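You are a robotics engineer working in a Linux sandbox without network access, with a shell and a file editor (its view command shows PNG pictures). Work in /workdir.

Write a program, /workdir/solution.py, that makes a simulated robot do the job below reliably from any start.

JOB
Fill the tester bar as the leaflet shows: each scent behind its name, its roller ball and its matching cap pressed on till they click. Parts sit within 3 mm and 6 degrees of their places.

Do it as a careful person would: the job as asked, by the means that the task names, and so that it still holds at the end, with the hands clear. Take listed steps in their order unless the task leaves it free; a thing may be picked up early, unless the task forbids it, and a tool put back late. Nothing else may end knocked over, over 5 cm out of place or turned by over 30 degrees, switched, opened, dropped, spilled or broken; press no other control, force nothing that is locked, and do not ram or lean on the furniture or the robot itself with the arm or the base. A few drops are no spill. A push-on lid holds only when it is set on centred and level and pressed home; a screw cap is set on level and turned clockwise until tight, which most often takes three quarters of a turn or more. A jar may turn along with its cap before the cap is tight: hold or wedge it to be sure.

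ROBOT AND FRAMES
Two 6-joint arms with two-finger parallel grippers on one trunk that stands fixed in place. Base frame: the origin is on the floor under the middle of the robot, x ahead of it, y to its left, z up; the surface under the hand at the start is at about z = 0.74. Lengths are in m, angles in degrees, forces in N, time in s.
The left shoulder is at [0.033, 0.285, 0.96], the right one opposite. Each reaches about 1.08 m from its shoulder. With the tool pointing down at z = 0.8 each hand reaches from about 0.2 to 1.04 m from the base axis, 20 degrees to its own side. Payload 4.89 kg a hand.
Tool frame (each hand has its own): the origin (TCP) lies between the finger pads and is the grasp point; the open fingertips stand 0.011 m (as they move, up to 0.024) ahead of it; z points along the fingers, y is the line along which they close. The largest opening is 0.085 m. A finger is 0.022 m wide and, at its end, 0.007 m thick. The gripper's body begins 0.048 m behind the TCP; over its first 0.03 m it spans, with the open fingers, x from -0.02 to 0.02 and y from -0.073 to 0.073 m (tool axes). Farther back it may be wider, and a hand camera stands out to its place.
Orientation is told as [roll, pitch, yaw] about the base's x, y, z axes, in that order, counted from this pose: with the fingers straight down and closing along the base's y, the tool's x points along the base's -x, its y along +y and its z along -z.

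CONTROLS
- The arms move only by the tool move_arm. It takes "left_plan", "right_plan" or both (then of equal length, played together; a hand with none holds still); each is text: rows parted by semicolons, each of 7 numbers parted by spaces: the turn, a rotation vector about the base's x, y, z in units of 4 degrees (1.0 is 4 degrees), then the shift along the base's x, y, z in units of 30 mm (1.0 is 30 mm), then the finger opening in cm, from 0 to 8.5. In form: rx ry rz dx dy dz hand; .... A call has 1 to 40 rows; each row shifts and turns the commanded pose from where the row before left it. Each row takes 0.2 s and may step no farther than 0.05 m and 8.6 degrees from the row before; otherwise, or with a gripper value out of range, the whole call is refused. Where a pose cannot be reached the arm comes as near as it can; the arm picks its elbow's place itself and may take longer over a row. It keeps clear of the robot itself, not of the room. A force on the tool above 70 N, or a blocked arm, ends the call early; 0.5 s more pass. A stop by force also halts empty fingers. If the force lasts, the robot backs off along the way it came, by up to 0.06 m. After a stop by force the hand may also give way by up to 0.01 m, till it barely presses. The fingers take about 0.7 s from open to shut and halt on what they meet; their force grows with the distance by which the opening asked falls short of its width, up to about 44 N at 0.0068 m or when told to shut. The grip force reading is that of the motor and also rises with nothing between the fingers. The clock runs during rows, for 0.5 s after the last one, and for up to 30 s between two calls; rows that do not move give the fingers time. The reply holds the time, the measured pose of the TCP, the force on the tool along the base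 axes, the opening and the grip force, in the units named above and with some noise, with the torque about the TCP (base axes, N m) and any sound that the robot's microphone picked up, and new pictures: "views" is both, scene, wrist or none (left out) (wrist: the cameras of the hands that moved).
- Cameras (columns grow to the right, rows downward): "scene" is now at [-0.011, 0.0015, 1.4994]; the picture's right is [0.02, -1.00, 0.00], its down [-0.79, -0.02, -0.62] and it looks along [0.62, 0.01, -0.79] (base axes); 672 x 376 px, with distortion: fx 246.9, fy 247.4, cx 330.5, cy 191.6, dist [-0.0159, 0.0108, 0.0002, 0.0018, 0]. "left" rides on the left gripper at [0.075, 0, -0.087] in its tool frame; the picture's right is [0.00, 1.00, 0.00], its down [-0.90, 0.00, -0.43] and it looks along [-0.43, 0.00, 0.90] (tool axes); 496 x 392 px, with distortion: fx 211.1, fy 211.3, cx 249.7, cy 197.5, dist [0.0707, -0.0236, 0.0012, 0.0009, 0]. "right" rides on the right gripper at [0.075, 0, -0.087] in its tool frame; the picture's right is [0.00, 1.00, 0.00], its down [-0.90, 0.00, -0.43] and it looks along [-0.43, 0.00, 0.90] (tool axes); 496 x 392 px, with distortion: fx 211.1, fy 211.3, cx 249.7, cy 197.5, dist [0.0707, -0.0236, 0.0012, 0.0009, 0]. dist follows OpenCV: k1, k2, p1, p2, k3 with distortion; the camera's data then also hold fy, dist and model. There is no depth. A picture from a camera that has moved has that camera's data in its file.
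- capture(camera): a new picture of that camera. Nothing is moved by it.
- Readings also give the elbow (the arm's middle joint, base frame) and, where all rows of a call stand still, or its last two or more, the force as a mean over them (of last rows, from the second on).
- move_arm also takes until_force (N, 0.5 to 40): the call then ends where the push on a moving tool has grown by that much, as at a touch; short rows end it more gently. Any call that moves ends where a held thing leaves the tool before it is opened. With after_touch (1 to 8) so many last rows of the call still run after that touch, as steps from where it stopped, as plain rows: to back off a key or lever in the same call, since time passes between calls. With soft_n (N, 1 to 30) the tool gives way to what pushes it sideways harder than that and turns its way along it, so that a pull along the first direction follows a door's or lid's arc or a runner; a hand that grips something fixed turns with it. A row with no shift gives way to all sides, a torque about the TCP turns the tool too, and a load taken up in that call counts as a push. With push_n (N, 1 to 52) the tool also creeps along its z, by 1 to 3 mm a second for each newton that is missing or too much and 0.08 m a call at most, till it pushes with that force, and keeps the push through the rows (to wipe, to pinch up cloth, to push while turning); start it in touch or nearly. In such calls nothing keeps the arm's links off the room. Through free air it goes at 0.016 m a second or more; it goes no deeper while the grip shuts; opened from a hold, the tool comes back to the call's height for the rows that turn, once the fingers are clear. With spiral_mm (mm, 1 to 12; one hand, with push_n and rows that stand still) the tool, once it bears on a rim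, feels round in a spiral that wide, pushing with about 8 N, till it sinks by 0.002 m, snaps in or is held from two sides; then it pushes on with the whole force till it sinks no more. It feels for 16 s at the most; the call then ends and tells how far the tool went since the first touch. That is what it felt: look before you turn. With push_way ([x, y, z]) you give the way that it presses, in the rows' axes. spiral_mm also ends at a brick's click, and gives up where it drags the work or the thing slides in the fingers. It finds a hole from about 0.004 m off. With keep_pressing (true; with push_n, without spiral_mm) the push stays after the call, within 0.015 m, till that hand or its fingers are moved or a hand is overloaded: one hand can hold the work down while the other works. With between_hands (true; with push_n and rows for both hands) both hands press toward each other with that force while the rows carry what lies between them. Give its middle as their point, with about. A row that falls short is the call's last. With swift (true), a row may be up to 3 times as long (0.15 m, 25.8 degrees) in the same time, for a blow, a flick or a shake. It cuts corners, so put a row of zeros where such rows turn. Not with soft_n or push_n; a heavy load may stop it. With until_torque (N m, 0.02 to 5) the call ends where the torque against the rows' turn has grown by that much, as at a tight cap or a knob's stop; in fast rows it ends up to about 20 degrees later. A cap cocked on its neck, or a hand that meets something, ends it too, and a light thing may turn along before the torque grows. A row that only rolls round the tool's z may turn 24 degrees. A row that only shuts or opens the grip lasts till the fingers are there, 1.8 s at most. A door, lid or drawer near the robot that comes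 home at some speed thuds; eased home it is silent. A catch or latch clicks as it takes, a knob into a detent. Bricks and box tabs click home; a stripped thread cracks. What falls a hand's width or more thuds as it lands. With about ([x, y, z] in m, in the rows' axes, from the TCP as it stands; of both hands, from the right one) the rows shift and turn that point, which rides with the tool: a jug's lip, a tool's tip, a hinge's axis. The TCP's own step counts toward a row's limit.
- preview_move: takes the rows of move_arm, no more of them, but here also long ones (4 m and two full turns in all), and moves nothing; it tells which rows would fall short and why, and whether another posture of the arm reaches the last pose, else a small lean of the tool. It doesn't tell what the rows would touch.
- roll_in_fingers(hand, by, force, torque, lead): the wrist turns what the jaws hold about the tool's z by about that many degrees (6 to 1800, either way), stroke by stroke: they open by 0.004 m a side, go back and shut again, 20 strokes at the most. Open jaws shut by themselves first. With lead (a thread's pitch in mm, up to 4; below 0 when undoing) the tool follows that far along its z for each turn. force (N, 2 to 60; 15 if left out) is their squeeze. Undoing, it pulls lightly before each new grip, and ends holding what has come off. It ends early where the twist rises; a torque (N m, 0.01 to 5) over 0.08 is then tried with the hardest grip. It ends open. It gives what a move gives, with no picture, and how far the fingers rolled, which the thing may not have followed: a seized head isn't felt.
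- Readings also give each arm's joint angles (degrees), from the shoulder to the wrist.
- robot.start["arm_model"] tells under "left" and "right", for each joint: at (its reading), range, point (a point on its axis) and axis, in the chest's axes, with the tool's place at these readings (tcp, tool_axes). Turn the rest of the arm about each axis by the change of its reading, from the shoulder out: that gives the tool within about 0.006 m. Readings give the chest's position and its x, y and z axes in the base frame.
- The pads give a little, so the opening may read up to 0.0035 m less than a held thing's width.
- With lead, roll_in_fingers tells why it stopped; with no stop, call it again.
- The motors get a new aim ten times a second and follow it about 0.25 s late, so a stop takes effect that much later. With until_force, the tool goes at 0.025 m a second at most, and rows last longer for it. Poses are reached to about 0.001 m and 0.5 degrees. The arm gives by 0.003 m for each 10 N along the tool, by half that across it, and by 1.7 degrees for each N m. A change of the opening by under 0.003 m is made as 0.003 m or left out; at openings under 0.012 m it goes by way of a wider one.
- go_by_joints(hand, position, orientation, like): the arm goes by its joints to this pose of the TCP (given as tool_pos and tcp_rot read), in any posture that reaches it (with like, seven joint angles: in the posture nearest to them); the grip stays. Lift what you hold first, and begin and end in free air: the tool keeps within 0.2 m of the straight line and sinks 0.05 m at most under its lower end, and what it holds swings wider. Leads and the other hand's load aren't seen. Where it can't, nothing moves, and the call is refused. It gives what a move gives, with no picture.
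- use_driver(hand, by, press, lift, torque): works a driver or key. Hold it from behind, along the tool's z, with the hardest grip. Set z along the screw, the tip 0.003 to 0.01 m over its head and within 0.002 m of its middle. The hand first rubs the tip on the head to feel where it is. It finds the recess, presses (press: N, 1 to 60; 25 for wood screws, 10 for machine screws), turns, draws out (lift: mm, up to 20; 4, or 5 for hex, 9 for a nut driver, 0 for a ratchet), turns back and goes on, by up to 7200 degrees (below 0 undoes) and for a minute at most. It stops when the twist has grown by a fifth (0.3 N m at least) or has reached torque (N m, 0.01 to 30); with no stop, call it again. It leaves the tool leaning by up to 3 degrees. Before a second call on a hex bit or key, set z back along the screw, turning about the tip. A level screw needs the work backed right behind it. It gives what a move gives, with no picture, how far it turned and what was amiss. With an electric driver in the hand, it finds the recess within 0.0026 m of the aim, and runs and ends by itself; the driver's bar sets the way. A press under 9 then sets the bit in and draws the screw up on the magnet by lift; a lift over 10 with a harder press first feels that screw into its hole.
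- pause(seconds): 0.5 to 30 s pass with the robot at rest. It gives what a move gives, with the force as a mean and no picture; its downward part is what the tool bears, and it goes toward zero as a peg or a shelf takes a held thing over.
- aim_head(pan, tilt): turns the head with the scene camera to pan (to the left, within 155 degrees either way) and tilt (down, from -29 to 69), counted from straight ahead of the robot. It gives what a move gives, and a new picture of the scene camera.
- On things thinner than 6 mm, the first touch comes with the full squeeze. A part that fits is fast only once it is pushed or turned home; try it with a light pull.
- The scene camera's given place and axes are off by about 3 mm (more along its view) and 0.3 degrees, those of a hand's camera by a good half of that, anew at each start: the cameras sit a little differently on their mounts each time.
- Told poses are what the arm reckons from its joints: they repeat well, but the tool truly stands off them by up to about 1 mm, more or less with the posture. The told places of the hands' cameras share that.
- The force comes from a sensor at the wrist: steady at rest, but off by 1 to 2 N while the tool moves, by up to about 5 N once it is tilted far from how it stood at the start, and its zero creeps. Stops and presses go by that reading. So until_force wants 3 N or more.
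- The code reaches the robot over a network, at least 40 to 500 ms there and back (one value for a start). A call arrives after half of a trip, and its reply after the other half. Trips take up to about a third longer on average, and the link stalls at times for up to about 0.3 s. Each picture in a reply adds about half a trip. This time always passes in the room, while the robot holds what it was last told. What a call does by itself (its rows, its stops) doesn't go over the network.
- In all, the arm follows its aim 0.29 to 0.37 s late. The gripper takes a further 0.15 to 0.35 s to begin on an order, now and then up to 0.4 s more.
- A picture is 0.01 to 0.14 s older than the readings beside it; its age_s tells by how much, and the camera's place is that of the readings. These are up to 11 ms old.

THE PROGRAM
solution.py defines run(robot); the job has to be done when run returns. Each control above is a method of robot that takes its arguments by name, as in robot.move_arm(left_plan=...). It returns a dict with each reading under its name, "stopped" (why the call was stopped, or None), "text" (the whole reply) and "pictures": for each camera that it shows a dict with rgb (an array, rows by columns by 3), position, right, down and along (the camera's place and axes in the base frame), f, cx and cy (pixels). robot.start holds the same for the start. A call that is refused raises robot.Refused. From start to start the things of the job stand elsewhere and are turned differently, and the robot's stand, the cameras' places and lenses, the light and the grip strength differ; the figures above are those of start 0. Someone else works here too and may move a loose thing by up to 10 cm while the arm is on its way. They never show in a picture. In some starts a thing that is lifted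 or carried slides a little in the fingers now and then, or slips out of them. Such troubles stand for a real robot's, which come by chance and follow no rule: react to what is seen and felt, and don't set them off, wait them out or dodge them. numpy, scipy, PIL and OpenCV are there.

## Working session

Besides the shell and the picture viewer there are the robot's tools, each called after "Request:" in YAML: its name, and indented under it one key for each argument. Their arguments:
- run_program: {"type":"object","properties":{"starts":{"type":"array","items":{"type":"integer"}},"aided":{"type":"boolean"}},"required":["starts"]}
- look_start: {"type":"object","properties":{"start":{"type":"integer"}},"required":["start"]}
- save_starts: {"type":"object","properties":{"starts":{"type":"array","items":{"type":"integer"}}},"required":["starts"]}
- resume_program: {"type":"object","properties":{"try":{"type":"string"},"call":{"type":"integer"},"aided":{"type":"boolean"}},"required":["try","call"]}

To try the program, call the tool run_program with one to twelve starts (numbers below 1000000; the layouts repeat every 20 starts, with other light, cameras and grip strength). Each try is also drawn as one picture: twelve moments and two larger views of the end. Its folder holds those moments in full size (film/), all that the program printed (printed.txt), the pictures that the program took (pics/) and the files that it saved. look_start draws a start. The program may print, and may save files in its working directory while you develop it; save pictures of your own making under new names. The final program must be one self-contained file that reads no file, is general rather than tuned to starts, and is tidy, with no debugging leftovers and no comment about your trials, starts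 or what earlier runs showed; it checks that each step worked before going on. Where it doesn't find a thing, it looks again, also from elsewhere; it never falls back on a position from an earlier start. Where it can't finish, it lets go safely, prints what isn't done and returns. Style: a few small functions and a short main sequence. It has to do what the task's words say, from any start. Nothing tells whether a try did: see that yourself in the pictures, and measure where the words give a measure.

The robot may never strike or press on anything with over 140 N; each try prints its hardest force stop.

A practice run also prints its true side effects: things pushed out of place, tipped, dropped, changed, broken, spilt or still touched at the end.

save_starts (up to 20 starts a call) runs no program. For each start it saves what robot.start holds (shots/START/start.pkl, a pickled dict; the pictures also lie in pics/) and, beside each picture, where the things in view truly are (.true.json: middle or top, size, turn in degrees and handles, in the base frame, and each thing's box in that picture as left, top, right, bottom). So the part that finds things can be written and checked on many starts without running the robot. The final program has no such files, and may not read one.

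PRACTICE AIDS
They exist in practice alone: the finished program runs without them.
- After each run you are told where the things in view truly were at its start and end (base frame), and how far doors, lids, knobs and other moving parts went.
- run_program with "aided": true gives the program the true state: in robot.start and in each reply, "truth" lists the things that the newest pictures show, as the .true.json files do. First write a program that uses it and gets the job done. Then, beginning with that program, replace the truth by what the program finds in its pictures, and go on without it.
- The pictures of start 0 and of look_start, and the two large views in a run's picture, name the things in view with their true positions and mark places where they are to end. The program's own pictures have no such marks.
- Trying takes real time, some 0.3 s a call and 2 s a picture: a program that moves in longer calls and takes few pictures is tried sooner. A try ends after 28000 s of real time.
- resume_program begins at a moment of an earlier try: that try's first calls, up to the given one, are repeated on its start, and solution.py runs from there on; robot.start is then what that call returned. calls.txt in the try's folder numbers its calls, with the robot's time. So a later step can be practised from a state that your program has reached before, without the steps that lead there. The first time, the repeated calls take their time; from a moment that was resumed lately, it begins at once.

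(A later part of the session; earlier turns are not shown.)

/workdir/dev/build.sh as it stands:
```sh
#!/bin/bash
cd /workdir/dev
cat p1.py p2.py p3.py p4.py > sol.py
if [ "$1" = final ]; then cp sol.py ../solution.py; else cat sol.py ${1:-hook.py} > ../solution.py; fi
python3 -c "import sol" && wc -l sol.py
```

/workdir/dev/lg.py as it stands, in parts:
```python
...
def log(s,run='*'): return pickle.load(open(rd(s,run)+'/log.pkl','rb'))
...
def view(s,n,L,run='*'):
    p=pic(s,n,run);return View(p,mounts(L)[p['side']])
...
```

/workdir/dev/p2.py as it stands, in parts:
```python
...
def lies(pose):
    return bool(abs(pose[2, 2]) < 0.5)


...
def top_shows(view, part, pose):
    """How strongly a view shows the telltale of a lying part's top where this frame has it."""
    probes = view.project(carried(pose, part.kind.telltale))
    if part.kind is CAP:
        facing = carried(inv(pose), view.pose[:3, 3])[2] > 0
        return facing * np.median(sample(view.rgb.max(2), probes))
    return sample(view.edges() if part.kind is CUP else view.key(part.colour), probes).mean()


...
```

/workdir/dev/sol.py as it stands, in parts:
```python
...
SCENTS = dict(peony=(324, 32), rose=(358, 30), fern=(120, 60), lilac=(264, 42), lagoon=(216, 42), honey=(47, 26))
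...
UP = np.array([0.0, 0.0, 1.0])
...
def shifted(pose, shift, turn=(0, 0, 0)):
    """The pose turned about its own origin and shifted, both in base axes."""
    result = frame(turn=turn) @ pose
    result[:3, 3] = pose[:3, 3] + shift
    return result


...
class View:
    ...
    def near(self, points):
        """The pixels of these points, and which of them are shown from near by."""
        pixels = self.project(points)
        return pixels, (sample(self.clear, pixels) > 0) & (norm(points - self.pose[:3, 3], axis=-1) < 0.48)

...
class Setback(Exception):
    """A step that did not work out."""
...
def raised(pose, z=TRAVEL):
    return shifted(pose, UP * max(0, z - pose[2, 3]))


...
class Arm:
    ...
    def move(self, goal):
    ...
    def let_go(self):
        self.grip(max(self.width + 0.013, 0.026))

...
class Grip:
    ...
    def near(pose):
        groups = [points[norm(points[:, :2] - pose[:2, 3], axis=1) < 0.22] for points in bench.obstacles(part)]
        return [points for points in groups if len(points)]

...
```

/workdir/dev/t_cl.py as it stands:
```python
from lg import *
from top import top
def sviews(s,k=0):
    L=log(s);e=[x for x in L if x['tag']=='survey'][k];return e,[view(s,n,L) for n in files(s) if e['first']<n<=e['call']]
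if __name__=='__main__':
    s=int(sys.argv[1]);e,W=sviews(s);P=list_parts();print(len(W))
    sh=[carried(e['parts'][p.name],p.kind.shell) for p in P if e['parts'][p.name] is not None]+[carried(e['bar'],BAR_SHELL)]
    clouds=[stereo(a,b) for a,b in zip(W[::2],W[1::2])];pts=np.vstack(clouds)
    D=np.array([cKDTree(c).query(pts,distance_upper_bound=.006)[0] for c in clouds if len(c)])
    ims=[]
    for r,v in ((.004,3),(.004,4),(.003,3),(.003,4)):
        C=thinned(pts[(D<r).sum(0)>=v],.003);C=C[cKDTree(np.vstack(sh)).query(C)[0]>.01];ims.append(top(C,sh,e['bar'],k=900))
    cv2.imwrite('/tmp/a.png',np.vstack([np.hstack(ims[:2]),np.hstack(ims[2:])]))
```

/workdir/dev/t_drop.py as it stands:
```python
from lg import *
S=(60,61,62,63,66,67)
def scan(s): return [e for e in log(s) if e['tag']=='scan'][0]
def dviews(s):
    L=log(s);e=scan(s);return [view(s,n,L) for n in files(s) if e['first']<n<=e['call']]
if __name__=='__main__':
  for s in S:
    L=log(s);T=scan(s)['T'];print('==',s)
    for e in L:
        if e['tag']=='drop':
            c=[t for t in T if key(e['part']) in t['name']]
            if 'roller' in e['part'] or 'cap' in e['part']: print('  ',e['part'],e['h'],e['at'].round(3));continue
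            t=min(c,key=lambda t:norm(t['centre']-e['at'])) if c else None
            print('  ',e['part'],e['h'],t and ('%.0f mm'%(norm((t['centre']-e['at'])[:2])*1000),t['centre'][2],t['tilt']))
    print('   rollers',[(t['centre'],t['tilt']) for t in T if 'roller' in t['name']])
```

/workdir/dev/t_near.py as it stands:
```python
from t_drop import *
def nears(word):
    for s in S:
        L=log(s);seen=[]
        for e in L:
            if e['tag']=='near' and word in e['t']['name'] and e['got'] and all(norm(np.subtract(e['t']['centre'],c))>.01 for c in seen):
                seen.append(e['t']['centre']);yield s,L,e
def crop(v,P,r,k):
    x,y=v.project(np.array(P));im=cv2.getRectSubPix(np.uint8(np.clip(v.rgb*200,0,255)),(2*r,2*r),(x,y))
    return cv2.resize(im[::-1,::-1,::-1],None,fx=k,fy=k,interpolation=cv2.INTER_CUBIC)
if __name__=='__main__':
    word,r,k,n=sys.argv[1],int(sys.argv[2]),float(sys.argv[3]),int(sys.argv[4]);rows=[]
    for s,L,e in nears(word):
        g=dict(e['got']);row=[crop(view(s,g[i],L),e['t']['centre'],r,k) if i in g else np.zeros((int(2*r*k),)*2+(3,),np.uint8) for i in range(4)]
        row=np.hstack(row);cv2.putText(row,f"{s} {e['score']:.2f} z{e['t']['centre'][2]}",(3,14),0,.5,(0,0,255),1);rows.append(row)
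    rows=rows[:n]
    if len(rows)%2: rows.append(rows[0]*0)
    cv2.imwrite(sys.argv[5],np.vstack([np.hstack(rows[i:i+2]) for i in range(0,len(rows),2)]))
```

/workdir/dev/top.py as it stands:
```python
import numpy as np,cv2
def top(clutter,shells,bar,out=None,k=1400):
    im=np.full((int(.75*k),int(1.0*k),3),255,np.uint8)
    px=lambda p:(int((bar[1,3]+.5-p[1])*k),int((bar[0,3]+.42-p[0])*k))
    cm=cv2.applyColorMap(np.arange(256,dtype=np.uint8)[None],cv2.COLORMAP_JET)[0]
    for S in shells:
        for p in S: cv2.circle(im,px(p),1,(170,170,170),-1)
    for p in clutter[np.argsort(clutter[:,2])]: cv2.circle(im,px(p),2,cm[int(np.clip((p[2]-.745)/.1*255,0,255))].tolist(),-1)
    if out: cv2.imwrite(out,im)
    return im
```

View /tmp/a.png

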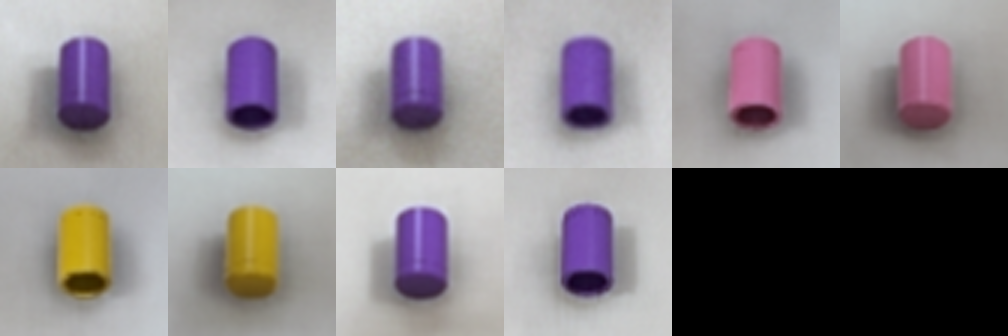

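```bash
cd /workdir/dev; sed -i 's/facing \* np.median(sample(view.rgb.max(2), probes))/facing * np.median(sample(view.rgb.mean(2), probes))/' p2.py
cat > e9.py <<'E'
_carry, _DROP = carry, {}
def carry(arm, part, pose):
    if not _DROP:
        rng = np.random.default_rng(int(arm.robot.start['left_tool_pos'][0] * 1e4)); S = list(SCENTS)
        for n in [f'{rng.choice(S)} bottle', f'{S[0]} roller ball', f'{S[rng.integers(1, 3)]} roller ball', f'{S[rng.integers(3, 6)]} roller ball', 'blotter cup']:
            _DROP[n] = rng.uniform(.03, .08) if 'cup' in n else rng.uniform(.06, .15)
    h = _DROP.get(part.name)
    if h:
        _DROP[part.name] = 0
        arm.move(shifted(arm.pose, UP * h)); arm.let_go(); arm.move(raised(arm.pose))
        raise Setback('let go on purpose')
    _carry(arm, part, pose)
E
cat hook.py e9.py > /tmp/h.py; ./build.sh /tmp/h.py
```

```text
1013 sol.py
```

Request:
run_program:
  starts: [70,71,74,75,76,78]
  aided: true

```text
start 70: the program ran to its end; ended at 2874 s after 1878 calls; force stops 0; side effects: none; picture: runs/013_start70/film.png
truly, at the start (base frame, m): tester bar middle [0.6, -0.015, 0.757], turned -90.0 degrees; peony tester bottle middle [0.756, -0.156, 0.773], turned 12.0 degrees; rose tester bottle middle [0.427, 0.071, 0.773], turned -151.0 degrees; fern tester bottle middle [0.416, 0.018, 0.773], turned -137.0 degrees; lilac tester bottle middle [0.711, 0.233, 0.773], turned 17.0 degrees; lagoon tester bottle middle [0.836, 0.146, 0.773], turned 125.0 degrees; honey tester bottle middle [0.716, 0.165, 0.773], turned 55.0 degrees; blotter cup middle [0.353, -0.198, 0.784], turned -152.0 degrees; header card middle [0.762, 0.185, 0.809], turned -90.0 degrees; roller ball middle [0.705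, -0.264, 0.757], turned -74.0 degrees; tester cap middle [0.714, -0.124, 0.756], turned -101.0 degrees; roller ball middle [0.719, -0.31, 0.757], turned -74.0 degrees; tester cap middle [0.732, 0.016, 0.756], turned -84.0 degrees; roller ball middle [0.661, -0.277, 0.757], turned -74.0 degrees; tester cap middle [0.705, 0.112, 0.756], turned -81.0 degrees; roller ball middle [0.675, -0.323, 0.757], turned -74.0 degrees
truly, at the end (base frame, m): tester bar middle [0.6, -0.015, 0.757], turned -90.0 degrees; peony tester bottle middle [0.596, 0.116, 0.783], turned 11.0 degrees; rose tester bottle middle [0.596, 0.073, 0.783], turned -59.0 degrees; fern tester bottle middle [0.596, 0.029, 0.783], turned 178.0 degrees; lilac tester bottle middle [0.596, -0.015, 0.783], turned 92.0 degrees; lagoon tester bottle middle [0.596, -0.059, 0.783], turned 50.0 degrees; honey tester bottle middle [0.596, -0.103, 0.783], turned 131.0 degrees; blotter cup middle [0.601, -0.149, 0.795], turned 140.0 degrees; header card middle [0.638, 0.008, 0.815], turned -90.0 degrees; tester cap middle [0.714, -0.124, 0.756], turned -101.0 degrees; tester cap middle [0.596, 0.073, 0.822], turned -99.0 degrees; tester cap middle [0.705, 0.112, 0.756], turned -81.0 degrees; roller ball middle [0.381, 0.201, 0.746], turned -1.0 degrees; tester cap middle [0.596, -0.015, 0.822], turned -171.0 degrees; roller ball middle [0.43, 0.0, 0.752], turned 36.0 degrees; tester cap middle [0.596, -0.059, 0.822], turned -30.0 degrees
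127 rose bottle: let go on purpose
305 peony roller ball: let go on purpose
418 fern roller ball: let go on purpose
526 lagoon roller ball: let go on purpose
681 peony roller ball: it is not where it was
756 fern roller ball: it is not where it was
835 fern roller ball: it is not to be seen
931 peony roller ball: it is out of reach
1014 peony roller ball: the fingers met something
1092 fern roller ball: it is not where it was
1187 peony roller ball: it is out of reach
1267 fern roller ball: it is not where it was
1348 peony roller ball: the fingers met something
1433 fern roller ball: it is not where it was
1687 blotter cup: let go on purpose
1761 blotter cup: the right arm falls short
1878 Not done: peony roller ball, peony cap, fern roller ball, fern cap

start 71: the program ran to its end; ended at 2684 s after 1760 calls; force stops 0; side effects: none; picture: runs/013_start71/film.png
truly, at the start (base frame, m): tester bar middle [0.601, -0.178, 0.757], turned -91.0 degrees; peony tester bottle middle [0.883, 0.024, 0.773], turned -72.0 degrees; rose tester bottle middle [0.76, -0.148, 0.773], turned -169.0 degrees; fern tester bottle middle [0.432, -0.116, 0.773], turned -105.0 degrees; lilac tester bottle middle [0.749, -0.101, 0.773], turned -94.0 degrees; lagoon tester bottle middle [0.763, -0.248, 0.773], turned -79.0 degrees; honey tester bottle middle [0.493, -0.104, 0.773], turned -90.0 degrees; blotter cup middle [0.452, -0.348, 0.784], turned -174.0 degrees; header card middle [0.761, 0.033, 0.809], turned -87.0 degrees; roller ball middle [0.697, -0.418, 0.757], turned -87.0 degrees; tester cap middle [0.686, -0.251, 0.756], turned -95.0 degrees; roller ball middle [0.7, -0.466, 0.757], turned -87.0 degrees; tester cap middle [0.685, -0.143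, 0.756], turned -85.0 degrees; roller ball middle [0.651, -0.42, 0.757], turned -87.0 degrees; tester cap middle [0.7, 0.005, 0.756], turned -92.0 degrees; roller ball middle [0.654, -0.468, 0.757], turned -87.0 degrees
truly, at the end (base frame, m): tester bar middle [0.601, -0.178, 0.757], turned -91.0 degrees; peony tester bottle middle [0.599, -0.046, 0.783], turned -12.0 degrees; rose tester bottle middle [0.599, -0.089, 0.783], turned -49.0 degrees; fern tester bottle middle [0.598, -0.133, 0.783], turned -30.0 degrees; lilac tester bottle middle [0.597, -0.177, 0.783], turned -94.0 degrees; lagoon tester bottle middle [0.597, -0.221, 0.783], turned -3.0 degrees; honey tester bottle middle [0.597, -0.266, 0.783], turned -90.0 degrees; blotter cup middle [0.601, -0.311, 0.795], turned 118.0 degrees; header card middle [0.638, -0.157, 0.815], turned -90.0 degrees; tester cap middle [0.686, -0.251, 0.756], turned -95.0 degrees; tester cap middle [0.599, -0.089, 0.822], turned -82.0 degrees; roller ball middle [0.379, 0.001, 0.752], turned -38.0 degrees; tester cap middle [0.7, 0.005, 0.756], turned -92.0 degrees; tester cap middle [0.597, -0.177, 0.822], turned -32.0 degrees; roller ball middle [0.421, 0.199, 0.752], turned 41.0 degrees; tester cap middle [0.597, -0.221, 0.822], turned -78.0 degrees
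181 lagoon bottle: let go on purpose
306 peony roller ball: let go on purpose
405 fern roller ball: let go on purpose
519 lagoon roller ball: let go on purpose
677 peony roller ball: it is not where it was
757 fern roller ball: it is not where it was
870 peony roller ball: it is not where it was
944 fern roller ball: it is not where it was
1022 peony roller ball: it is not where it was
1097 fern roller ball: it is not to be seen
1172 fern roller ball: it is not to be seen
1255 peony roller ball: it is not where it was
1338 peony roller ball: it is not where it was
1413 fern roller ball: it is not to be seen
1643 blotter cup: let go on purpose
1760 Not done: peony roller ball, peony cap, fern roller ball, fern cap

start 74: the program ran to its end; ended at 2102 s after 1462 calls; force stops 0; side effects: none; picture: runs/013_start74/film.png
truly, at the start (base frame, m): tester bar middle [0.561, 0.034, 0.757], turned -90.0 degrees; peony tester bottle middle [0.874, 0.235, 0.773], turned -90.0 degrees; rose tester bottle middle [0.475, 0.1, 0.773], turned -166.0 degrees; fern tester bottle middle [0.394, 0.026, 0.773], turned -162.0 degrees; lilac tester bottle middle [0.67, 0.321, 0.773], turned -88.0 degrees; lagoon tester bottle middle [0.372, 0.134, 0.773], turned 3.0 degrees; honey tester bottle middle [0.55, 0.327, 0.773], turned 83.0 degrees; blotter cup middle [0.591, -0.303, 0.784], turned 73.0 degrees; header card middle [0.712, 0.235, 0.809], turned -90.0 degrees; roller ball middle [0.656, -0.174, 0.757], turned -89.0 degrees; tester cap middle [0.709, -0.023, 0.751], turned -78.0 degrees; roller ball middle [0.657, -0.222, 0.757], turned -89.0 degrees; tester cap middle [0.654, -0.038, 0.756], turned -114.0 degrees; roller ball middle [0.61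, -0.175, 0.757], turned -89.0 degrees; tester cap middle [0.646, 0.18, 0.756], turned -83.0 degrees; roller ball middle [0.611, -0.223, 0.757], turned -89.0 degrees
truly, at the end (base frame, m): tester bar middle [0.561, 0.034, 0.757], turned -90.0 degrees; peony tester bottle middle [0.556, 0.166, 0.783], turned -105.0 degrees; rose tester bottle middle [0.557, 0.122, 0.783], turned 118.0 degrees; fern tester bottle middle [0.557, 0.078, 0.783], turned -85.0 degrees; lilac tester bottle middle [0.557, 0.034, 0.783], turned -180.0 degrees; lagoon tester bottle middle [0.558, -0.01, 0.783], turned 4.0 degrees; honey tester bottle middle [0.558, -0.054, 0.783], turned 83.0 degrees; blotter cup middle [0.564, -0.099, 0.795], turned 4.0 degrees; header card middle [0.597, 0.056, 0.815], turned -90.0 degrees; tester cap middle [0.556, 0.166, 0.822], turned 68.0 degrees; roller ball middle [0.38, 0.001, 0.752], turned 79.0 degrees; tester cap middle [0.557, 0.122, 0.822], turned 173.0 degrees; tester cap middle [0.557, 0.078, 0.822], turned 22.0 degrees; tester cap middle [0.557, 0.034, 0.822], turned -161.0 degrees; tester cap middle [0.558, -0.01, 0.822], turned -159.0 degrees; tester cap middle [0.657, 0.06, 0.751], turned -92.0 degrees
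169 lilac bottle: let go on purpose
308 peony roller ball: let go on purpose
416 fern roller ball: let go on purpose
536 honey roller ball: let go on purpose
695 honey roller ball: it is not where it was
773 honey roller ball: the fingers did not get it
850 honey roller ball: it is not where it was
929 honey roller ball: it is not where it was
1005 honey roller ball: it is not where it was
1264 blotter cup: let go on purpose
1340 blotter cup: it is not where it was
1462 Not done: honey roller ball, honey cap

start 75: the program crashed; ended at 122 s after 98 calls; force stops 0; side effects: none; picture: runs/013_start75/film.png
truly, at the start (base frame, m): tester bar middle [0.65, -0.065, 0.757], turned -90.0 degrees; peony tester bottle middle [0.76, 0.122, 0.773], turned 117.0 degrees; rose tester bottle middle [0.552, 0.193, 0.773], turned -24.0 degrees; fern tester bottle middle [0.54, 0.006, 0.773], turned 88.0 degrees; lilac tester bottle middle [0.784, 0.236, 0.773], turned -42.0 degrees; honey tester bottle middle [0.559, 0.099, 0.773], turned -165.0 degrees; blotter cup middle [0.535, -0.071, 0.784], turned 62.0 degrees; header card middle [0.821, 0.113, 0.809], turned -85.0 degrees; roller ball middle [0.631, -0.284, 0.757], turned -78.0 degrees; tester cap middle [0.745, -0.172, 0.756], turned -85.0 degrees; roller ball middle [0.641, -0.331, 0.757], turned -78.0 degrees; tester cap middle [0.735, -0.051, 0.756], turned -99.0 degrees; roller ball middle [0.586, -0.294, 0.757], turned -78.0 degrees; tester cap middle [0.754, 0.058, 0.756], turned -94.0 degrees; roller ball middle [0.596, -0.341, 0.757], turned -78.0 degrees; tester cap middle [0.71, -0.256, 0.751], turned -10.0 degrees
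truly, at the end (base frame, m): tester bar middle [0.65, -0.065, 0.757], turned -90.0 degrees; peony tester bottle middle [0.76, 0.122, 0.773], turned 117.0 degrees; rose tester bottle middle [0.552, 0.193, 0.773], turned -24.0 degrees; fern tester bottle middle [0.54, 0.006, 0.773], turned 88.0 degrees; lilac tester bottle middle [0.784, 0.236, 0.773], turned -42.0 degrees; lagoon tester bottle middle [0.898, 0.076, 0.773], turned 111.0 degrees; honey tester bottle middle [0.559, 0.099, 0.773], turned -165.0 degrees; blotter cup middle [0.535, -0.071, 0.784], turned 62.0 degrees; header card middle [0.821, 0.113, 0.809], turned -85.0 degrees; roller ball middle [0.631, -0.284, 0.757], turned -78.0 degrees; tester cap middle [0.745, -0.172, 0.756], turned -85.0 degrees; roller ball middle [0.641, -0.331, 0.757], turned -78.0 degrees; tester cap middle [0.735, -0.051, 0.756], turned -99.0 degrees; roller ball middle [0.586, -0.294, 0.757], turned -78.0 degrees; tester cap middle [0.754, 0.058, 0.756], turned -94.0 degrees; roller ball middle [0.596, -0.341, 0.757], turned -78.0 degrees
solution.py:381: RuntimeWarning: invalid value encountered in scalar divide
  return seen[:count].sum() / count
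Traceback (most recent call last):
  File "solution.py", line 1058, in run
    _run(_Spy(robot))
    ~~~~^^^^^^^^^^^^^
  File "solution.py", line 1004, in run
    fill(bench)
    ~~~~^^^^^^^
  File "solution.py", line 971, in fill
    bench.survey()
    ~~~~~~~~~~~~^^
  File "solution.py", line 1034, in g
    try: r = f(*a, **k)
             ~^^^^^^^^^
  File "solution.py", line 712, in survey
    self.locate(views)
    ~~~~~~~~~~~^^^^^^^
  File "solution.py", line 725, in locate
    for score, pose in (spot_rollers(views, self.loose) if kind is ROLLER
                        ^^^^^^^^^^^^^^^^^^^^^^^^^^^^^^^^^^^^^^^^^^^^^^^^^
  File "solution.py", line 439, in spot_rollers
    found = search(near, ROLLER, PALE, [np.r_[spot[:2], floor]], True, 1)
  File "solution.py", line 402, in search
    pose, _, _ = fit(good, [(colour, kind.coloured[lying])], pose, (5, 5, 0.5, 0, 0, 20 * lying))
                 ~~~^^^^^^^^^^^^^^^^^^^^^^^^^^^^^^^^^^^^^^^^^^^^^^^^^^^^^^^^^^^^^^^^^^^^^^^^^^^^^
  File "solution.py", line 209, in fit
    weight = np.concatenate([edge[-1] for edge in edges])
ValueError: need at least one array to concatenate

start 76: the program ran to its end; ended at 2853 s after 1815 calls; force stops 0; side effects: none; picture: runs/013_start76/film.png
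truly, at the start (base frame, m): tester bar middle [0.588, 0.021, 0.757], turned -89.0 degrees; peony tester bottle middle [0.502, 0.016, 0.773], turned -81.0 degrees; rose tester bottle middle [0.669, 0.154, 0.773], turned 141.0 degrees; fern tester bottle middle [0.473, 0.191, 0.773], turned -2.0 degrees; lilac tester bottle middle [0.823, 0.292, 0.773], turned 70.0 degrees; lagoon tester bottle middle [0.741, -0.031, 0.773], turned 34.0 degrees; honey tester bottle middle [0.471, 0.145, 0.773], turned 133.0 degrees; blotter cup middle [0.755, -0.126, 0.784], turned -56.0 degrees; header card middle [0.747, 0.258, 0.809], turned -93.0 degrees; roller ball middle [0.73, -0.229, 0.757], turned -104.0 degrees; tester cap middle [0.672, -0.04, 0.756], turned -62.0 degrees; roller ball middle [0.718, -0.276, 0.757], turned -104.0 degrees; tester cap middle [0.75, 0.054, 0.756], turned -98.0 degrees; roller ball middle [0.685, -0.218, 0.757], turned -104.0 degrees; tester cap middle [0.757, 0.126, 0.751], turned 31.0 degrees; roller ball middle [0.674, -0.264, 0.757], turned -104.0 degrees
truly, at the end (base frame, m): tester bar middle [0.588, 0.021, 0.757], turned -89.0 degrees; peony tester bottle middle [0.583, 0.153, 0.783], turned -81.0 degrees; rose tester bottle middle [0.583, 0.109, 0.783], turned 52.0 degrees; fern tester bottle middle [0.584, 0.065, 0.783], turned -152.0 degrees; lilac tester bottle middle [0.824, 0.291, 0.773], turned 85.0 degrees; lagoon tester bottle middle [0.585, -0.023, 0.783], turned 35.0 degrees; honey tester bottle middle [0.585, -0.067, 0.783], turned 58.0 degrees; blotter cup middle [0.591, -0.113, 0.795], turned -64.0 degrees; header card middle [0.626, 0.043, 0.815], turned -89.0 degrees; tester cap middle [0.583, 0.153, 0.822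], turned -141.0 degrees; tester cap middle [0.583, 0.109, 0.822], turned 172.0 degrees; tester cap middle [0.584, 0.065, 0.822], turned 94.0 degrees; tester cap middle [0.687, -0.098, 0.751], turned 28.0 degrees; tester cap middle [0.585, -0.023, 0.822], turned -76.0 degrees; roller ball middle [0.629, -0.254, 0.757], turned -103.0 degrees; tester cap middle [0.7, 0.083, 0.751], turned -40.0 degrees
158 lilac bottle: the fingers did not get it
280 lilac bottle: let go on purpose
370 lilac bottle: the fingers did not get it
456 lilac bottle: the fingers did not get it
541 lilac bottle: the fingers did not get it
633 lilac bottle: the fingers did not get it
723 peony roller ball: let go on purpose
813 rose roller ball: let go on purpose
952 honey roller ball: it is not where it was
1108 honey roller ball: the fingers met something
1188 honey roller ball: it is not where it was
1270 honey roller ball: the fingers met something
1361 honey roller ball: the fingers met something
1437 honey roller ball: it is not where it was
1652 blotter cup: let go on purpose
1815 Not done: lilac bottle, lilac roller ball, lilac cap, honey roller ball, honey cap

start 78: the program ran to its end; ended at 3243 s after 2287 calls; force stops 2, the hardest at 74 N; side effects: none; picture: runs/013_start78/film.png
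truly, at the start (base frame, m): tester bar middle [0.594, -0.111, 0.757], turned -85.0 degrees; peony tester bottle middle [0.781, -0.058, 0.773], turned 46.0 degrees; rose tester bottle middle [0.446, 0.152, 0.773], turned 175.0 degrees; fern tester bottle middle [0.494, -0.138, 0.773], turned -126.0 degrees; lilac tester bottle middle [0.406, 0.063, 0.773], turned 130.0 degrees; lagoon tester bottle middle [0.821, 0.154, 0.773], turned 149.0 degrees; honey tester bottle middle [0.897, 0.045, 0.773], turned 83.0 degrees; blotter cup middle [0.489, -0.339, 0.784], turned -96.0 degrees; header card middle [0.762, 0.085, 0.809], turned -90.0 degrees; roller ball middle [0.723, -0.353, 0.757], turned -86.0 degrees; tester cap middle [0.716, -0.188, 0.751], turned -45.0 degrees; roller ball middle [0.725, -0.401, 0.757], turned -86.0 degrees; tester cap middle [0.742, -0.106, 0.756], turned -104.0 degrees; roller ball middle [0.677, -0.356, 0.757], turned -86.0 degrees; tester cap middle [0.707, 0.02, 0.751], turned 30.0 degrees; roller ball middle [0.68, -0.403, 0.757], turned -86.0 degrees
truly, at the end (base frame, m): tester bar middle [0.594, -0.111, 0.757], turned -85.0 degrees; peony tester bottle middle [0.919, -0.051, 0.75], turned 168.0 degrees; rose tester bottle middle [0.583, -0.023, 0.783], turned 179.0 degrees; fern tester bottle middle [0.587, -0.067, 0.783], turned 164.0 degrees; lilac tester bottle middle [0.59, -0.111, 0.783], turned 59.0 degrees; lagoon tester bottle middle [0.593, -0.155, 0.783], turned 78.0 degrees; honey tester bottle middle [0.597, -0.198, 0.783], turned 161.0 degrees; blotter cup middle [0.606, -0.244, 0.795], turned -112.0 degrees; header card middle [0.628, -0.085, 0.815], turned -86.0 degrees; roller ball middle [0.379, -0.001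, 0.752], turned -105.0 degrees; tester cap middle [0.716, -0.188, 0.751], turned -45.0 degrees; tester cap middle [0.742, -0.106, 0.756], turned -104.0 degrees; roller ball middle [0.675, -0.359, 0.76], turned -22.0 degrees; tester cap middle [0.587, -0.067, 0.822], turned 166.0 degrees; tester cap middle [0.421, 0.199, 0.751], turned 180.0 degrees; roller ball middle [0.59, -0.111, 0.82], turned -149.0 degrees
111 peony bottle: let go on purpose
277 peony bottle: stopped in row 4 (right hand): the force on the tool passed its limit at 71 N (the readings are from after the stop); the commanded pose
362 peony bottle: the fingers met something
436 peony bottle: it is not where it was
515 peony bottle: it is not where it was
598 peony bottle: it is not where it was
684 rose roller ball: let go on purpose
795 lilac roller ball: let go on purpose
877 lagoon roller ball: stopped in row 5 (right hand): the held thing left the tool; the commanded pose is now the measured one
1075 rose roller ball: it is not where it was
1153 rose roller ball: the fingers met something
1233 rose roller ball: it is not where it was
1316 rose roller ball: the fingers met something
1402 rose roller ball: stopped in row 1 (left hand): the force on the tool passed its limit at 74 N (the readings are from after the stop); the commanded p
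1615 lilac cap: it is out of reach
1716 lilac cap: it is out of reach
1798 lilac cap: the fingers met something
1883 lilac cap: the fingers met something
1962 lilac cap: it is not where it was
2046 lilac cap: it is not where it was
2135 blotter cup: let go on purpose
2287 Not done: peony bottle, peony roller ball, peony cap, rose roller ball, rose cap, lilac cap
```

```bash
cd /workdir/dev; python3 lg.py 76 146 159 "lilac tester" | cut -c1-260; echo; python3 lg.py 76 268 281 "lilac tester" | cut -c1-260
```

```text
146 mov l t236 [0.5843, 0.0642, 0.8478] [0.0, 0.0, -74.2] F[-0.6, 0.1, 0.2] w0.0196
147 mov l t240 [0.584, 0.0645, 0.8144] [-0.1, 0.1, -74.2] F[-0.6, 0.7, 1.0] w0.0196 uf12 TOUCH
   * insert {'part': 'fern bottle', 'ok': True, 'goal': [0.5846, 0.0644, 0.7501, 0.0, 0.0, 1.0], 'pose': [0.5838, 0.0649, 0.749, 0.0, -0.0, 1.0]}
148 mov l t242 [0.584, 0.0645, 0.8144] [-0.1, 0.1, -74.2] F[-0.7, 0.5, 0.7] w0.0335
   * fit_in {'part': 'fern bottle'}
   * plan {'part': 'lilac bottle', 'side': 'left', 'grasp': [0.7894, 0.3998, 0.805, 0.0, 0.0, 0.0], 'release': [0.5852, 0.0204, 0.8151, 0.0, 0.0, -74.0], 'width': 0.02, 'gaps': [0.0217, 0.0216]}
149 mov l t244 [0.5842, 0.0646, 0.9545] [0.0, 0.1, -74.2] F[-0.1, 0.8, -0.3] w0.0335
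150 mov l t247 [0.7895, 0.4597, 0.9559] [-0.2, -0.2, -89.8] F[-0.7, 0.2, 0.1] w0.0853
151 cap l
   * refit {'ok': np.True_, 'part': 'lilac bottle', 'pose': [0.7919, 0.4078, 0.7392, 0.0, 0.0, 1.0], 'n': 1}
152 mov l t251 [0.792, 0.407, 0.9535] [0.4, 0.1, 0.0] F[-0.7, 0.4, 0.2] w0.0324 | [0.823, 0.292, 0.773] y70 t0
153 mov l t252 [0.7922, 0.4082, 0.8596] [-0.1, -0.2, -0.1] F[-0.3, 0.6, -0.1] w0.0328 | [0.823, 0.292, 0.773] y70 t0
154 cap l
   * refit {'ok': np.True_, 'part': 'lilac bottle', 'pose': [0.7921, 0.4077, 0.7388, 0.0, 0.0, 1.0], 'n': 2}
155 mov l t254 [0.7915, 0.4072, 0.8488] [-0.2, 0.3, -0.1] F[-0.4, 0.4, 0.2] w0.0328 | [0.823, 0.292, 0.773] y70 t0
156 mov l t257 [0.7921, 0.4077, 0.8032] [-0.2, 0.3, -0.1] F[-0.2, 0.3, 0.3] w0.0324 uf8 | [0.823, 0.292, 0.773] y70 t0
157 mov l t259 [0.7921, 0.4077, 0.8032] [-0.2, 0.3, -0.1] F[-0.7, 0.4, 0.3] w0.0 | [0.823, 0.292, 0.773] y70 t0
158 mov l t260 [0.7921, 0.4077, 0.8032] [-0.2, 0.3, -0.1] F[-0.6, 0.4, 0.4] w0.0328 | [0.823, 0.292, 0.773] y70 t0
   * print {'text': 'lilac bottle: the fingers did not get it'}
159 mov l t262 [0.7917, 0.4079, 0.9552] [-0.2, 0.2, -0.1] F[0.1, 0.2, -0.4] w0.0328 | [0.823, 0.292, 0.773] y70 t0

268 mov r t443 [0.4502, -0.5005, 1.0496] [0.0, 0.0, 0.0] F[1.1, -0.6, 0.7] w0.0335 | [0.823, 0.292, 0.773] y70 t0
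269 mov l t447 [0.8243, 0.3501, 0.9543] [0.0, 0.1, -89.9] F[-0.3, 0.2, 0.0] w0.0853 | [0.823, 0.292, 0.773] y70 t0
270 mov l t448 [0.8242, 0.3521, 0.9556] [0.0, 0.1, -89.9] F[-0.5, 0.3, 0.2] w0.0853 | [0.823, 0.292, 0.773] y70 t0
271 cap l
   * refit {'ok': np.True_, 'part': 'lilac bottle', 'pose': [0.8246, 0.2919, 0.7403, 0.0, 0.0, 1.0], 'n': 1}
272 mov l t452 [0.825, 0.2922, 0.9537] [0.0, -0.2, -0.2] F[-0.6, 1.0, -0.2] w0.0328 | [0.823, 0.292, 0.773] y70 t0
273 mov l t453 [0.8243, 0.2921, 0.8612] [0.0, 0.0, 0.2] F[-0.4, 0.3, 0.6] w0.0328 | [0.823, 0.292, 0.773] y70 t0
274 cap l
   * refit {'ok': np.True_, 'part': 'lilac bottle', 'pose': [0.8245, 0.2915, 0.7398, 0.0, 0.0, 1.0], 'n': 2}
275 mov l t455 [0.8244, 0.2911, 0.8492] [0.0, -0.1, -0.3] F[-0.2, 0.0, 0.1] w0.0328 | [0.823, 0.292, 0.773] y70 t0
276 mov l t458 [0.8241, 0.2913, 0.8051] [0.0, -0.1, -0.3] F[-0.4, 0.3, 0.5] w0.0328 uf8 | [0.823, 0.292, 0.773] y70 t0
277 mov l t460 [0.8241, 0.2913, 0.8052] [0.0, -0.1, -0.3] F[-0.5, 0.1, 0.8] w0.02 | [0.823, 0.291, 0.773] y70 t1
   * pick {'part': 'lilac bottle', 'held': [-0.0003, 0.0, 0.0653, -0.0, 0.0, -1.0]}
278 mov l t461 [0.8243, 0.2917, 0.8835] [0.0, 0.0, -0.3] F[-0.1, 0.2, -0.6] w0.0196 | [0.824, 0.291, 0.851] y74 t0
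279 mov l t462 [0.8243, 0.2916, 0.8837] [0.0, 0.0, -0.3] F[-0.4, 0.3, -0.2] w0.0324 | [0.819, 0.282, 0.775] y86 t16
280 mov l t464 [0.8243, 0.2915, 0.9543] [0.0, 0.0, -0.3] F[-0.3, 1.2, -0.4] w0.0324 | [0.824, 0.291, 0.773] y85 t0
   * print {'text': 'lilac bottle: let go on purpose'}
281 mov l t467 [0.3641, 0.3131, 0.9994] [-0.2, -0.4, 0.2] F[-0.4, 0.3, -0.2] w0.0853 | [0.824, 0.291, 0.773] y85 t0
```

```bash
cd /workdir/dev; python3 lg.py 74 650 696 "roller" | cut -c1-230
```

```text
650 mov r t946 [0.5581, 0.077, 0.8684] [-0.4, 0.1, -74.4] F[-0.2, 0.4, -0.4] w0.0256 | [0.557, 0.078, 0.821] y-164 t0
651 mov r t948 [0.558, 0.077, 0.8684] [-0.5, 0.1, -74.4] F[-0.4, 0.3, -0.3] w0.0 | [0.557, 0.078, 0.821] y-164 t0
652 mov r t951 [0.5587, 0.0781, 0.8559] [-0.5, 0.1, -74.4] F[-0.4, 0.2, 2.3] w0.0 uf10 TOUCH | [0.558, 0.078, 0.821] y-164 t1
653 mov r t952 [0.5585, 0.078, 0.8556] [-0.4, 0.1, -74.4] F[-0.2, 0.2, 6.4] w0.0 | [0.558, 0.078, 0.821] y-164 t1
654 mov r t953 [0.5592, 0.0784, 0.8553] [-0.2, 0.1, -74.4] F[-1.0, -0.4, 12.5] w0.0 | [0.558, 0.079, 0.82] y-164 t1
655 mov r t955 [0.559, 0.0788, 0.8551] [-0.1, 0.2, -74.4] F[-0.5, 0.0, 18.0] w0.0 | [0.558, 0.079, 0.82] y-164 t2
656 mov r t956 [0.5591, 0.0786, 0.8539] [-0.1, 0.2, -74.4] F[-1.5, -0.3, 21.9] w0.0 HEARD snap | [0.558, 0.079, 0.819] y-164 t1
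   * press {'part': 'fern roller ball', 'push': 21.9}
   * fit_in {'part': 'fern roller ball'}
   * plan {'part': 'honey roller ball', 'side': 'right', 'grasp': [0.7328, -0.1364, 0.7662, 0.0, 0.0, 39.0], 'release': [0.38, 0.0, 0.765, 0.0, 0.0, 90.0], 'width': 0.013, 'gaps': [0.0147, 0.0796]}
657 mov r t957 [0.5582, 0.0776, 0.9449] [-0.4, 0.1, -74.4] F[-0.6, -0.1, -1.1] w0.0 | [0.557, 0.078, 0.82] y-164 t0
658 mov r t958 [0.5591, 0.0786, 0.9546] [0.1, -0.1, -74.4] F[-0.5, 0.5, -1.2] w0.0 | [0.557, 0.078, 0.82] y-164 t0
659 mov r t962 [0.7328, -0.136, 0.9547] [0.0, 0.0, 39.3] F[-0.7, 0.2, -0.7] w0.0853 | [0.731, -0.136, 0.747] y-54 t90
660 cap r
   * refit {'ok': np.True_, 'part': 'honey roller ball', 'pose': [0.7257, -0.1415, 0.7477, 0.76, 0.65, 0.0], 'n': 1}
661 mov r t964 [0.7339, -0.1348, 0.9547] [0.0, 0.1, 40.9] F[-0.4, -0.3, 0.1] w0.0256 | [0.731, -0.136, 0.747] y-54 t90
662 mov r t966 [0.7341, -0.1344, 0.8218] [0.0, 0.1, 40.9] F[-0.7, -0.1, -0.3] w0.0256 | [0.731, -0.136, 0.747] y-54 t90
663 cap r
   * refit {'ok': np.True_, 'part': 'honey roller ball', 'pose': [0.7242, -0.1436, 0.7477, 0.68, 0.74, 0.0], 'n': 2}
664 mov r t967 [0.7307, -0.1357, 0.8104] [0.0, 0.0, 47.2] F[0.0, -0.2, -0.6] w0.0256 | [0.731, -0.136, 0.747] y-54 t90
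665 mov r t970 [0.7307, -0.1357, 0.7664] [0.0, 0.0, 47.2] F[-0.7, -0.1, 0.1] w0.0256 uf8 | [0.731, -0.136, 0.747] y-54 t90
666 mov r t972 [0.7307, -0.1357, 0.7664] [0.0, 0.0, 47.2] F[-0.1, -0.2, 0.4] w0.0132 | [0.731, -0.136, 0.747] y-44 t91
   * pick {'part': 'honey roller ball', 'held': [0.0102, -0.0, 0.0187, -1.0, 0.0, -0.0]}
667 mov r t974 [0.7309, -0.136, 0.9952] [0.0, 0.1, 47.2] F[-0.4, -0.1, -0.8] w0.0132 | [0.731, -0.136, 0.976] y-44 t91
668 mov r t976 [0.3796, 0.0005, 0.995] [-0.1, -0.3, 90.2] F[-0.2, -0.1, -0.5] w0.0132 | [0.379, 0.0, 0.975] y0 t92
669 mov r t978 [0.38, -0.0008, 0.7951] [-0.2, 0.1, 90.1] F[-0.4, 0.1, -0.2] w0.0132 | [0.38, -0.001, 0.775] y-1 t91
670 mov r t982 [0.3803, -0.0005, 0.7663] [-0.1, 0.2, 90.1] F[-0.1, 0.4, 0.7] w0.0132 uf5 TOUCH | [0.38, -0.001, 0.747] y0 t91
671 mov r t984 [0.3803, -0.0005, 0.7663] [-0.1, 0.2, 90.1] F[-0.3, 0.3, 0.4] w0.0267 | [0.38, -0.001, 0.746] y-1 t90
672 mov r t986 [0.3797, -0.0007, 0.9548] [-0.2, 0.1, 90.1] F[-0.7, 0.2, -0.4] w0.0267 | [0.38, -0.001, 0.746] y-1 t90
673 mov r t987 [0.3806, 0.0003, 0.8315] [0.3, 0.3, 90.1] F[-0.6, 0.2, -0.3] w0.0848 | [0.38, -0.001, 0.746] y-1 t90
674 cap r
675 mov r t989 [0.3801, -0.0002, 0.9549] [0.2, 0.2, 90.1] F[-0.4, -0.1, -1.0] w0.0848 | [0.38, -0.001, 0.746] y-1 t90
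676 mov r t994 [0.3805, -0.0002, 0.9549] [0.1, 0.0, -90.1] F[-0.4, 0.3, -0.7] w0.0848 | [0.38, -0.001, 0.746] y-1 t90
677 mov r t996 [0.3805, 0.0007, 0.8321] [0.0, -0.1, -90.2] F[-0.2, -0.1, -0.1] w0.0848 | [0.38, -0.001, 0.746] y-1 t90
678 cap r
   * refit {'ok': np.True_, 'part': 'honey roller ball', 'pose': [0.3788, -0.0118, 0.7465, 0.06, 1.0, 0.0], 'n': 2}
   * right_way_round {'part': 'honey roller ball', 'pose': [0.3799, 0.0091, 0.7465, -0.06, -1.0, -0.0], 'n': 2}
   * plan {'part': 'honey roller ball', 'side': 'right', 'grasp': [0.3784, -0.0186, 0.7652, 0.0, 50.0, -93.0], 'release': [0.3613, 0.0, 0.7678, -0.0, -40.0, 0.0], 'width': 0.013, 'gaps': [0.0738, 0.1239]}
679 mov r t998 [0.3801, 0.0006, 0.9549] [0.1, 0.0, -90.2] F[-0.1, -0.6, -0.6] w0.0848 | [0.38, -0.001, 0.746] y-1 t90
680 mov r t1000 [0.379, -0.0186, 0.9549] [-0.2, 50.0, -93.0] F[1.1, -1.0, -1.8] w0.0848 | [0.38, -0.001, 0.746] y-1 t90
681 cap r
   * refit {'ok': np.True_, 'part': 'honey roller ball', 'pose': [0.3783, 0.0125, 0.7465, 0.05, -1.0, -0.0], 'n': 1}
682 mov r t1002 [0.3794, -0.015, 0.9553] [-0.1, 50.0, -87.4] F[0.9, -1.7, -2.4] w0.026 | [0.38, -0.001, 0.746] y-1 t90
683 mov r t1004 [0.3793, -0.015, 0.8197] [-0.1, 50.0, -87.4] F[1.2, -1.4, -1.4] w0.026 | [0.38, -0.001, 0.746] y-1 t90
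684 cap r
   * refit {'ok': np.True_, 'part': 'honey roller ball', 'pose': [0.3775, 0.0113, 0.7465, 0.11, -0.99, -0.0], 'n': 2}
685 mov r t1005 [0.381, -0.0166, 0.8096] [0.4, 50.1, -83.6] F[1.2, -1.4, -1.7] w0.026 | [0.38, -0.001, 0.746] y-1 t90
686 mov r t1008 [0.3811, -0.0164, 0.7661] [0.5, 50.0, -83.5] F[0.8, -1.8, -1.9] w0.026 uf8 | [0.38, -0.001, 0.746] y-1 t90
687 mov r t1010 [0.381, -0.0165, 0.7661] [0.5, 50.0, -83.5] F[0.7, -1.6, -2.0] w0.0132 | [0.38, -0.001, 0.747] y-1 t90
   * pick {'part': 'honey roller ball', 'held': [0.0029, 0.0, 0.0339, -0.64, -0.0, -0.77]}
688 mov r t1012 [0.3808, -0.017, 0.9955] [0.5, 50.0, -83.5] F[0.9, -1.0, -2.4] w0.0132 | [0.379, -0.001, 0.976] y-1 t90
689 mov r t1017 [0.3609, 0.0006, 0.9953] [-0.1, -40.0, -0.1] F[0.8, 0.7, -0.2] w0.0132 | [0.38, 0.001, 0.979] y79 t7
690 mov r t1019 [0.3608, 0.0003, 0.7973] [0.0, -40.0, -0.1] F[0.5, 1.2, 0.0] w0.0132 | [0.38, 0.001, 0.781] y79 t7
691 mov r t1023 [0.3605, 0.0003, 0.7675] [-0.1, -39.9, -0.1] F[1.0, 0.6, -0.2] w0.0132 uf5 TOUCH | [0.38, 0.001, 0.752] y79 t4
692 mov r t1024 [0.3604, 0.0001, 0.7675] [-0.1, -39.9, -0.1] F[0.4, 0.6, -0.3] w0.026 | [0.38, 0.001, 0.752] y79 t0
   * plan {'part': 'honey roller ball', 'side': 'right', 'grasp': [0.38, 0.0, 0.773, 0.0, 0.0, 0.0], 'release': [0.5588, -0.0543, 0.8411, 0.0, 0.0, -75.0], 'width': 0.013, 'gaps': [0.1117, 0.0251]}
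693 mov r t1027 [0.3607, 0.0006, 0.9554] [0.1, -40.1, -0.1] F[0.7, 0.4, -0.9] w0.026 | [0.38, 0.001, 0.752] y79 t0
694 mov r t1031 [0.3795, 0.0602, 0.9551] [0.2, 0.2, -90.0] F[-0.6, -0.1, -0.3] w0.0853 | [0.38, 0.001, 0.752] y79 t0
695 cap r
   * refit {'ok': np.False_, 'part': 'honey roller ball', 'pose': [0.3799, -0.0034, 0.74, 0.0, 0.0, 1.0], 'n': 1}
   * print {'text': 'honey roller ball: it is not where it was'}
696 mov r t1034 [0.7466, -0.2029, 0.9991] [-0.1, 0.1, 0.2] F[-0.5, 0.6, -0.2] w0.0853 | [0.557, 0.078, 0.82] y-164 t0
```

```bash
cd /workdir/dev; cat > t_a.py <<'E'
from t_near import *
from t_cl import sviews
L=log(76);r1=[crop(view(76,n,L),(.792,.408,.775),70,1.6) for n in (151,154)]
e,W=sviews(76,0);m=np.array((.792,.408,.775));r1+=[crop(v,m,35,3.2) for v in sorted(W,key=lambda v:norm(v.pose[:3,3]-m))[:8:2]]
r2=[]
for s in (74,71,70,76,78):
    L=log(s)
    for x in L:
        if x['tag']=='refit' and 'roller' in x['part'] and not x['ok'] and not lies(x['pose']) and x['pose'][2,3]<.742:
            r2.append(crop(view(s,x['call'],L),x['pose'][:3,3]+UP*.012,28,4))
L=log(74);e,W=sviews(74,5);m=np.array((.38,.001,.752));r3=[crop(v,m,28,4) for v in sorted([v for v in W if v.near(m[None])[1].all()],key=lambda v:norm(v.pose[:3,3]-m))[:6]]
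z=[np.zeros((224,224,3),np.uint8)]*6
cv2.imwrite('/tmp/a.png',np.vstack([np.hstack((r+z)[:6]) for r in (r1,r2,r3)]))
E
python3 t_a.py
```

```text
(no output)
```

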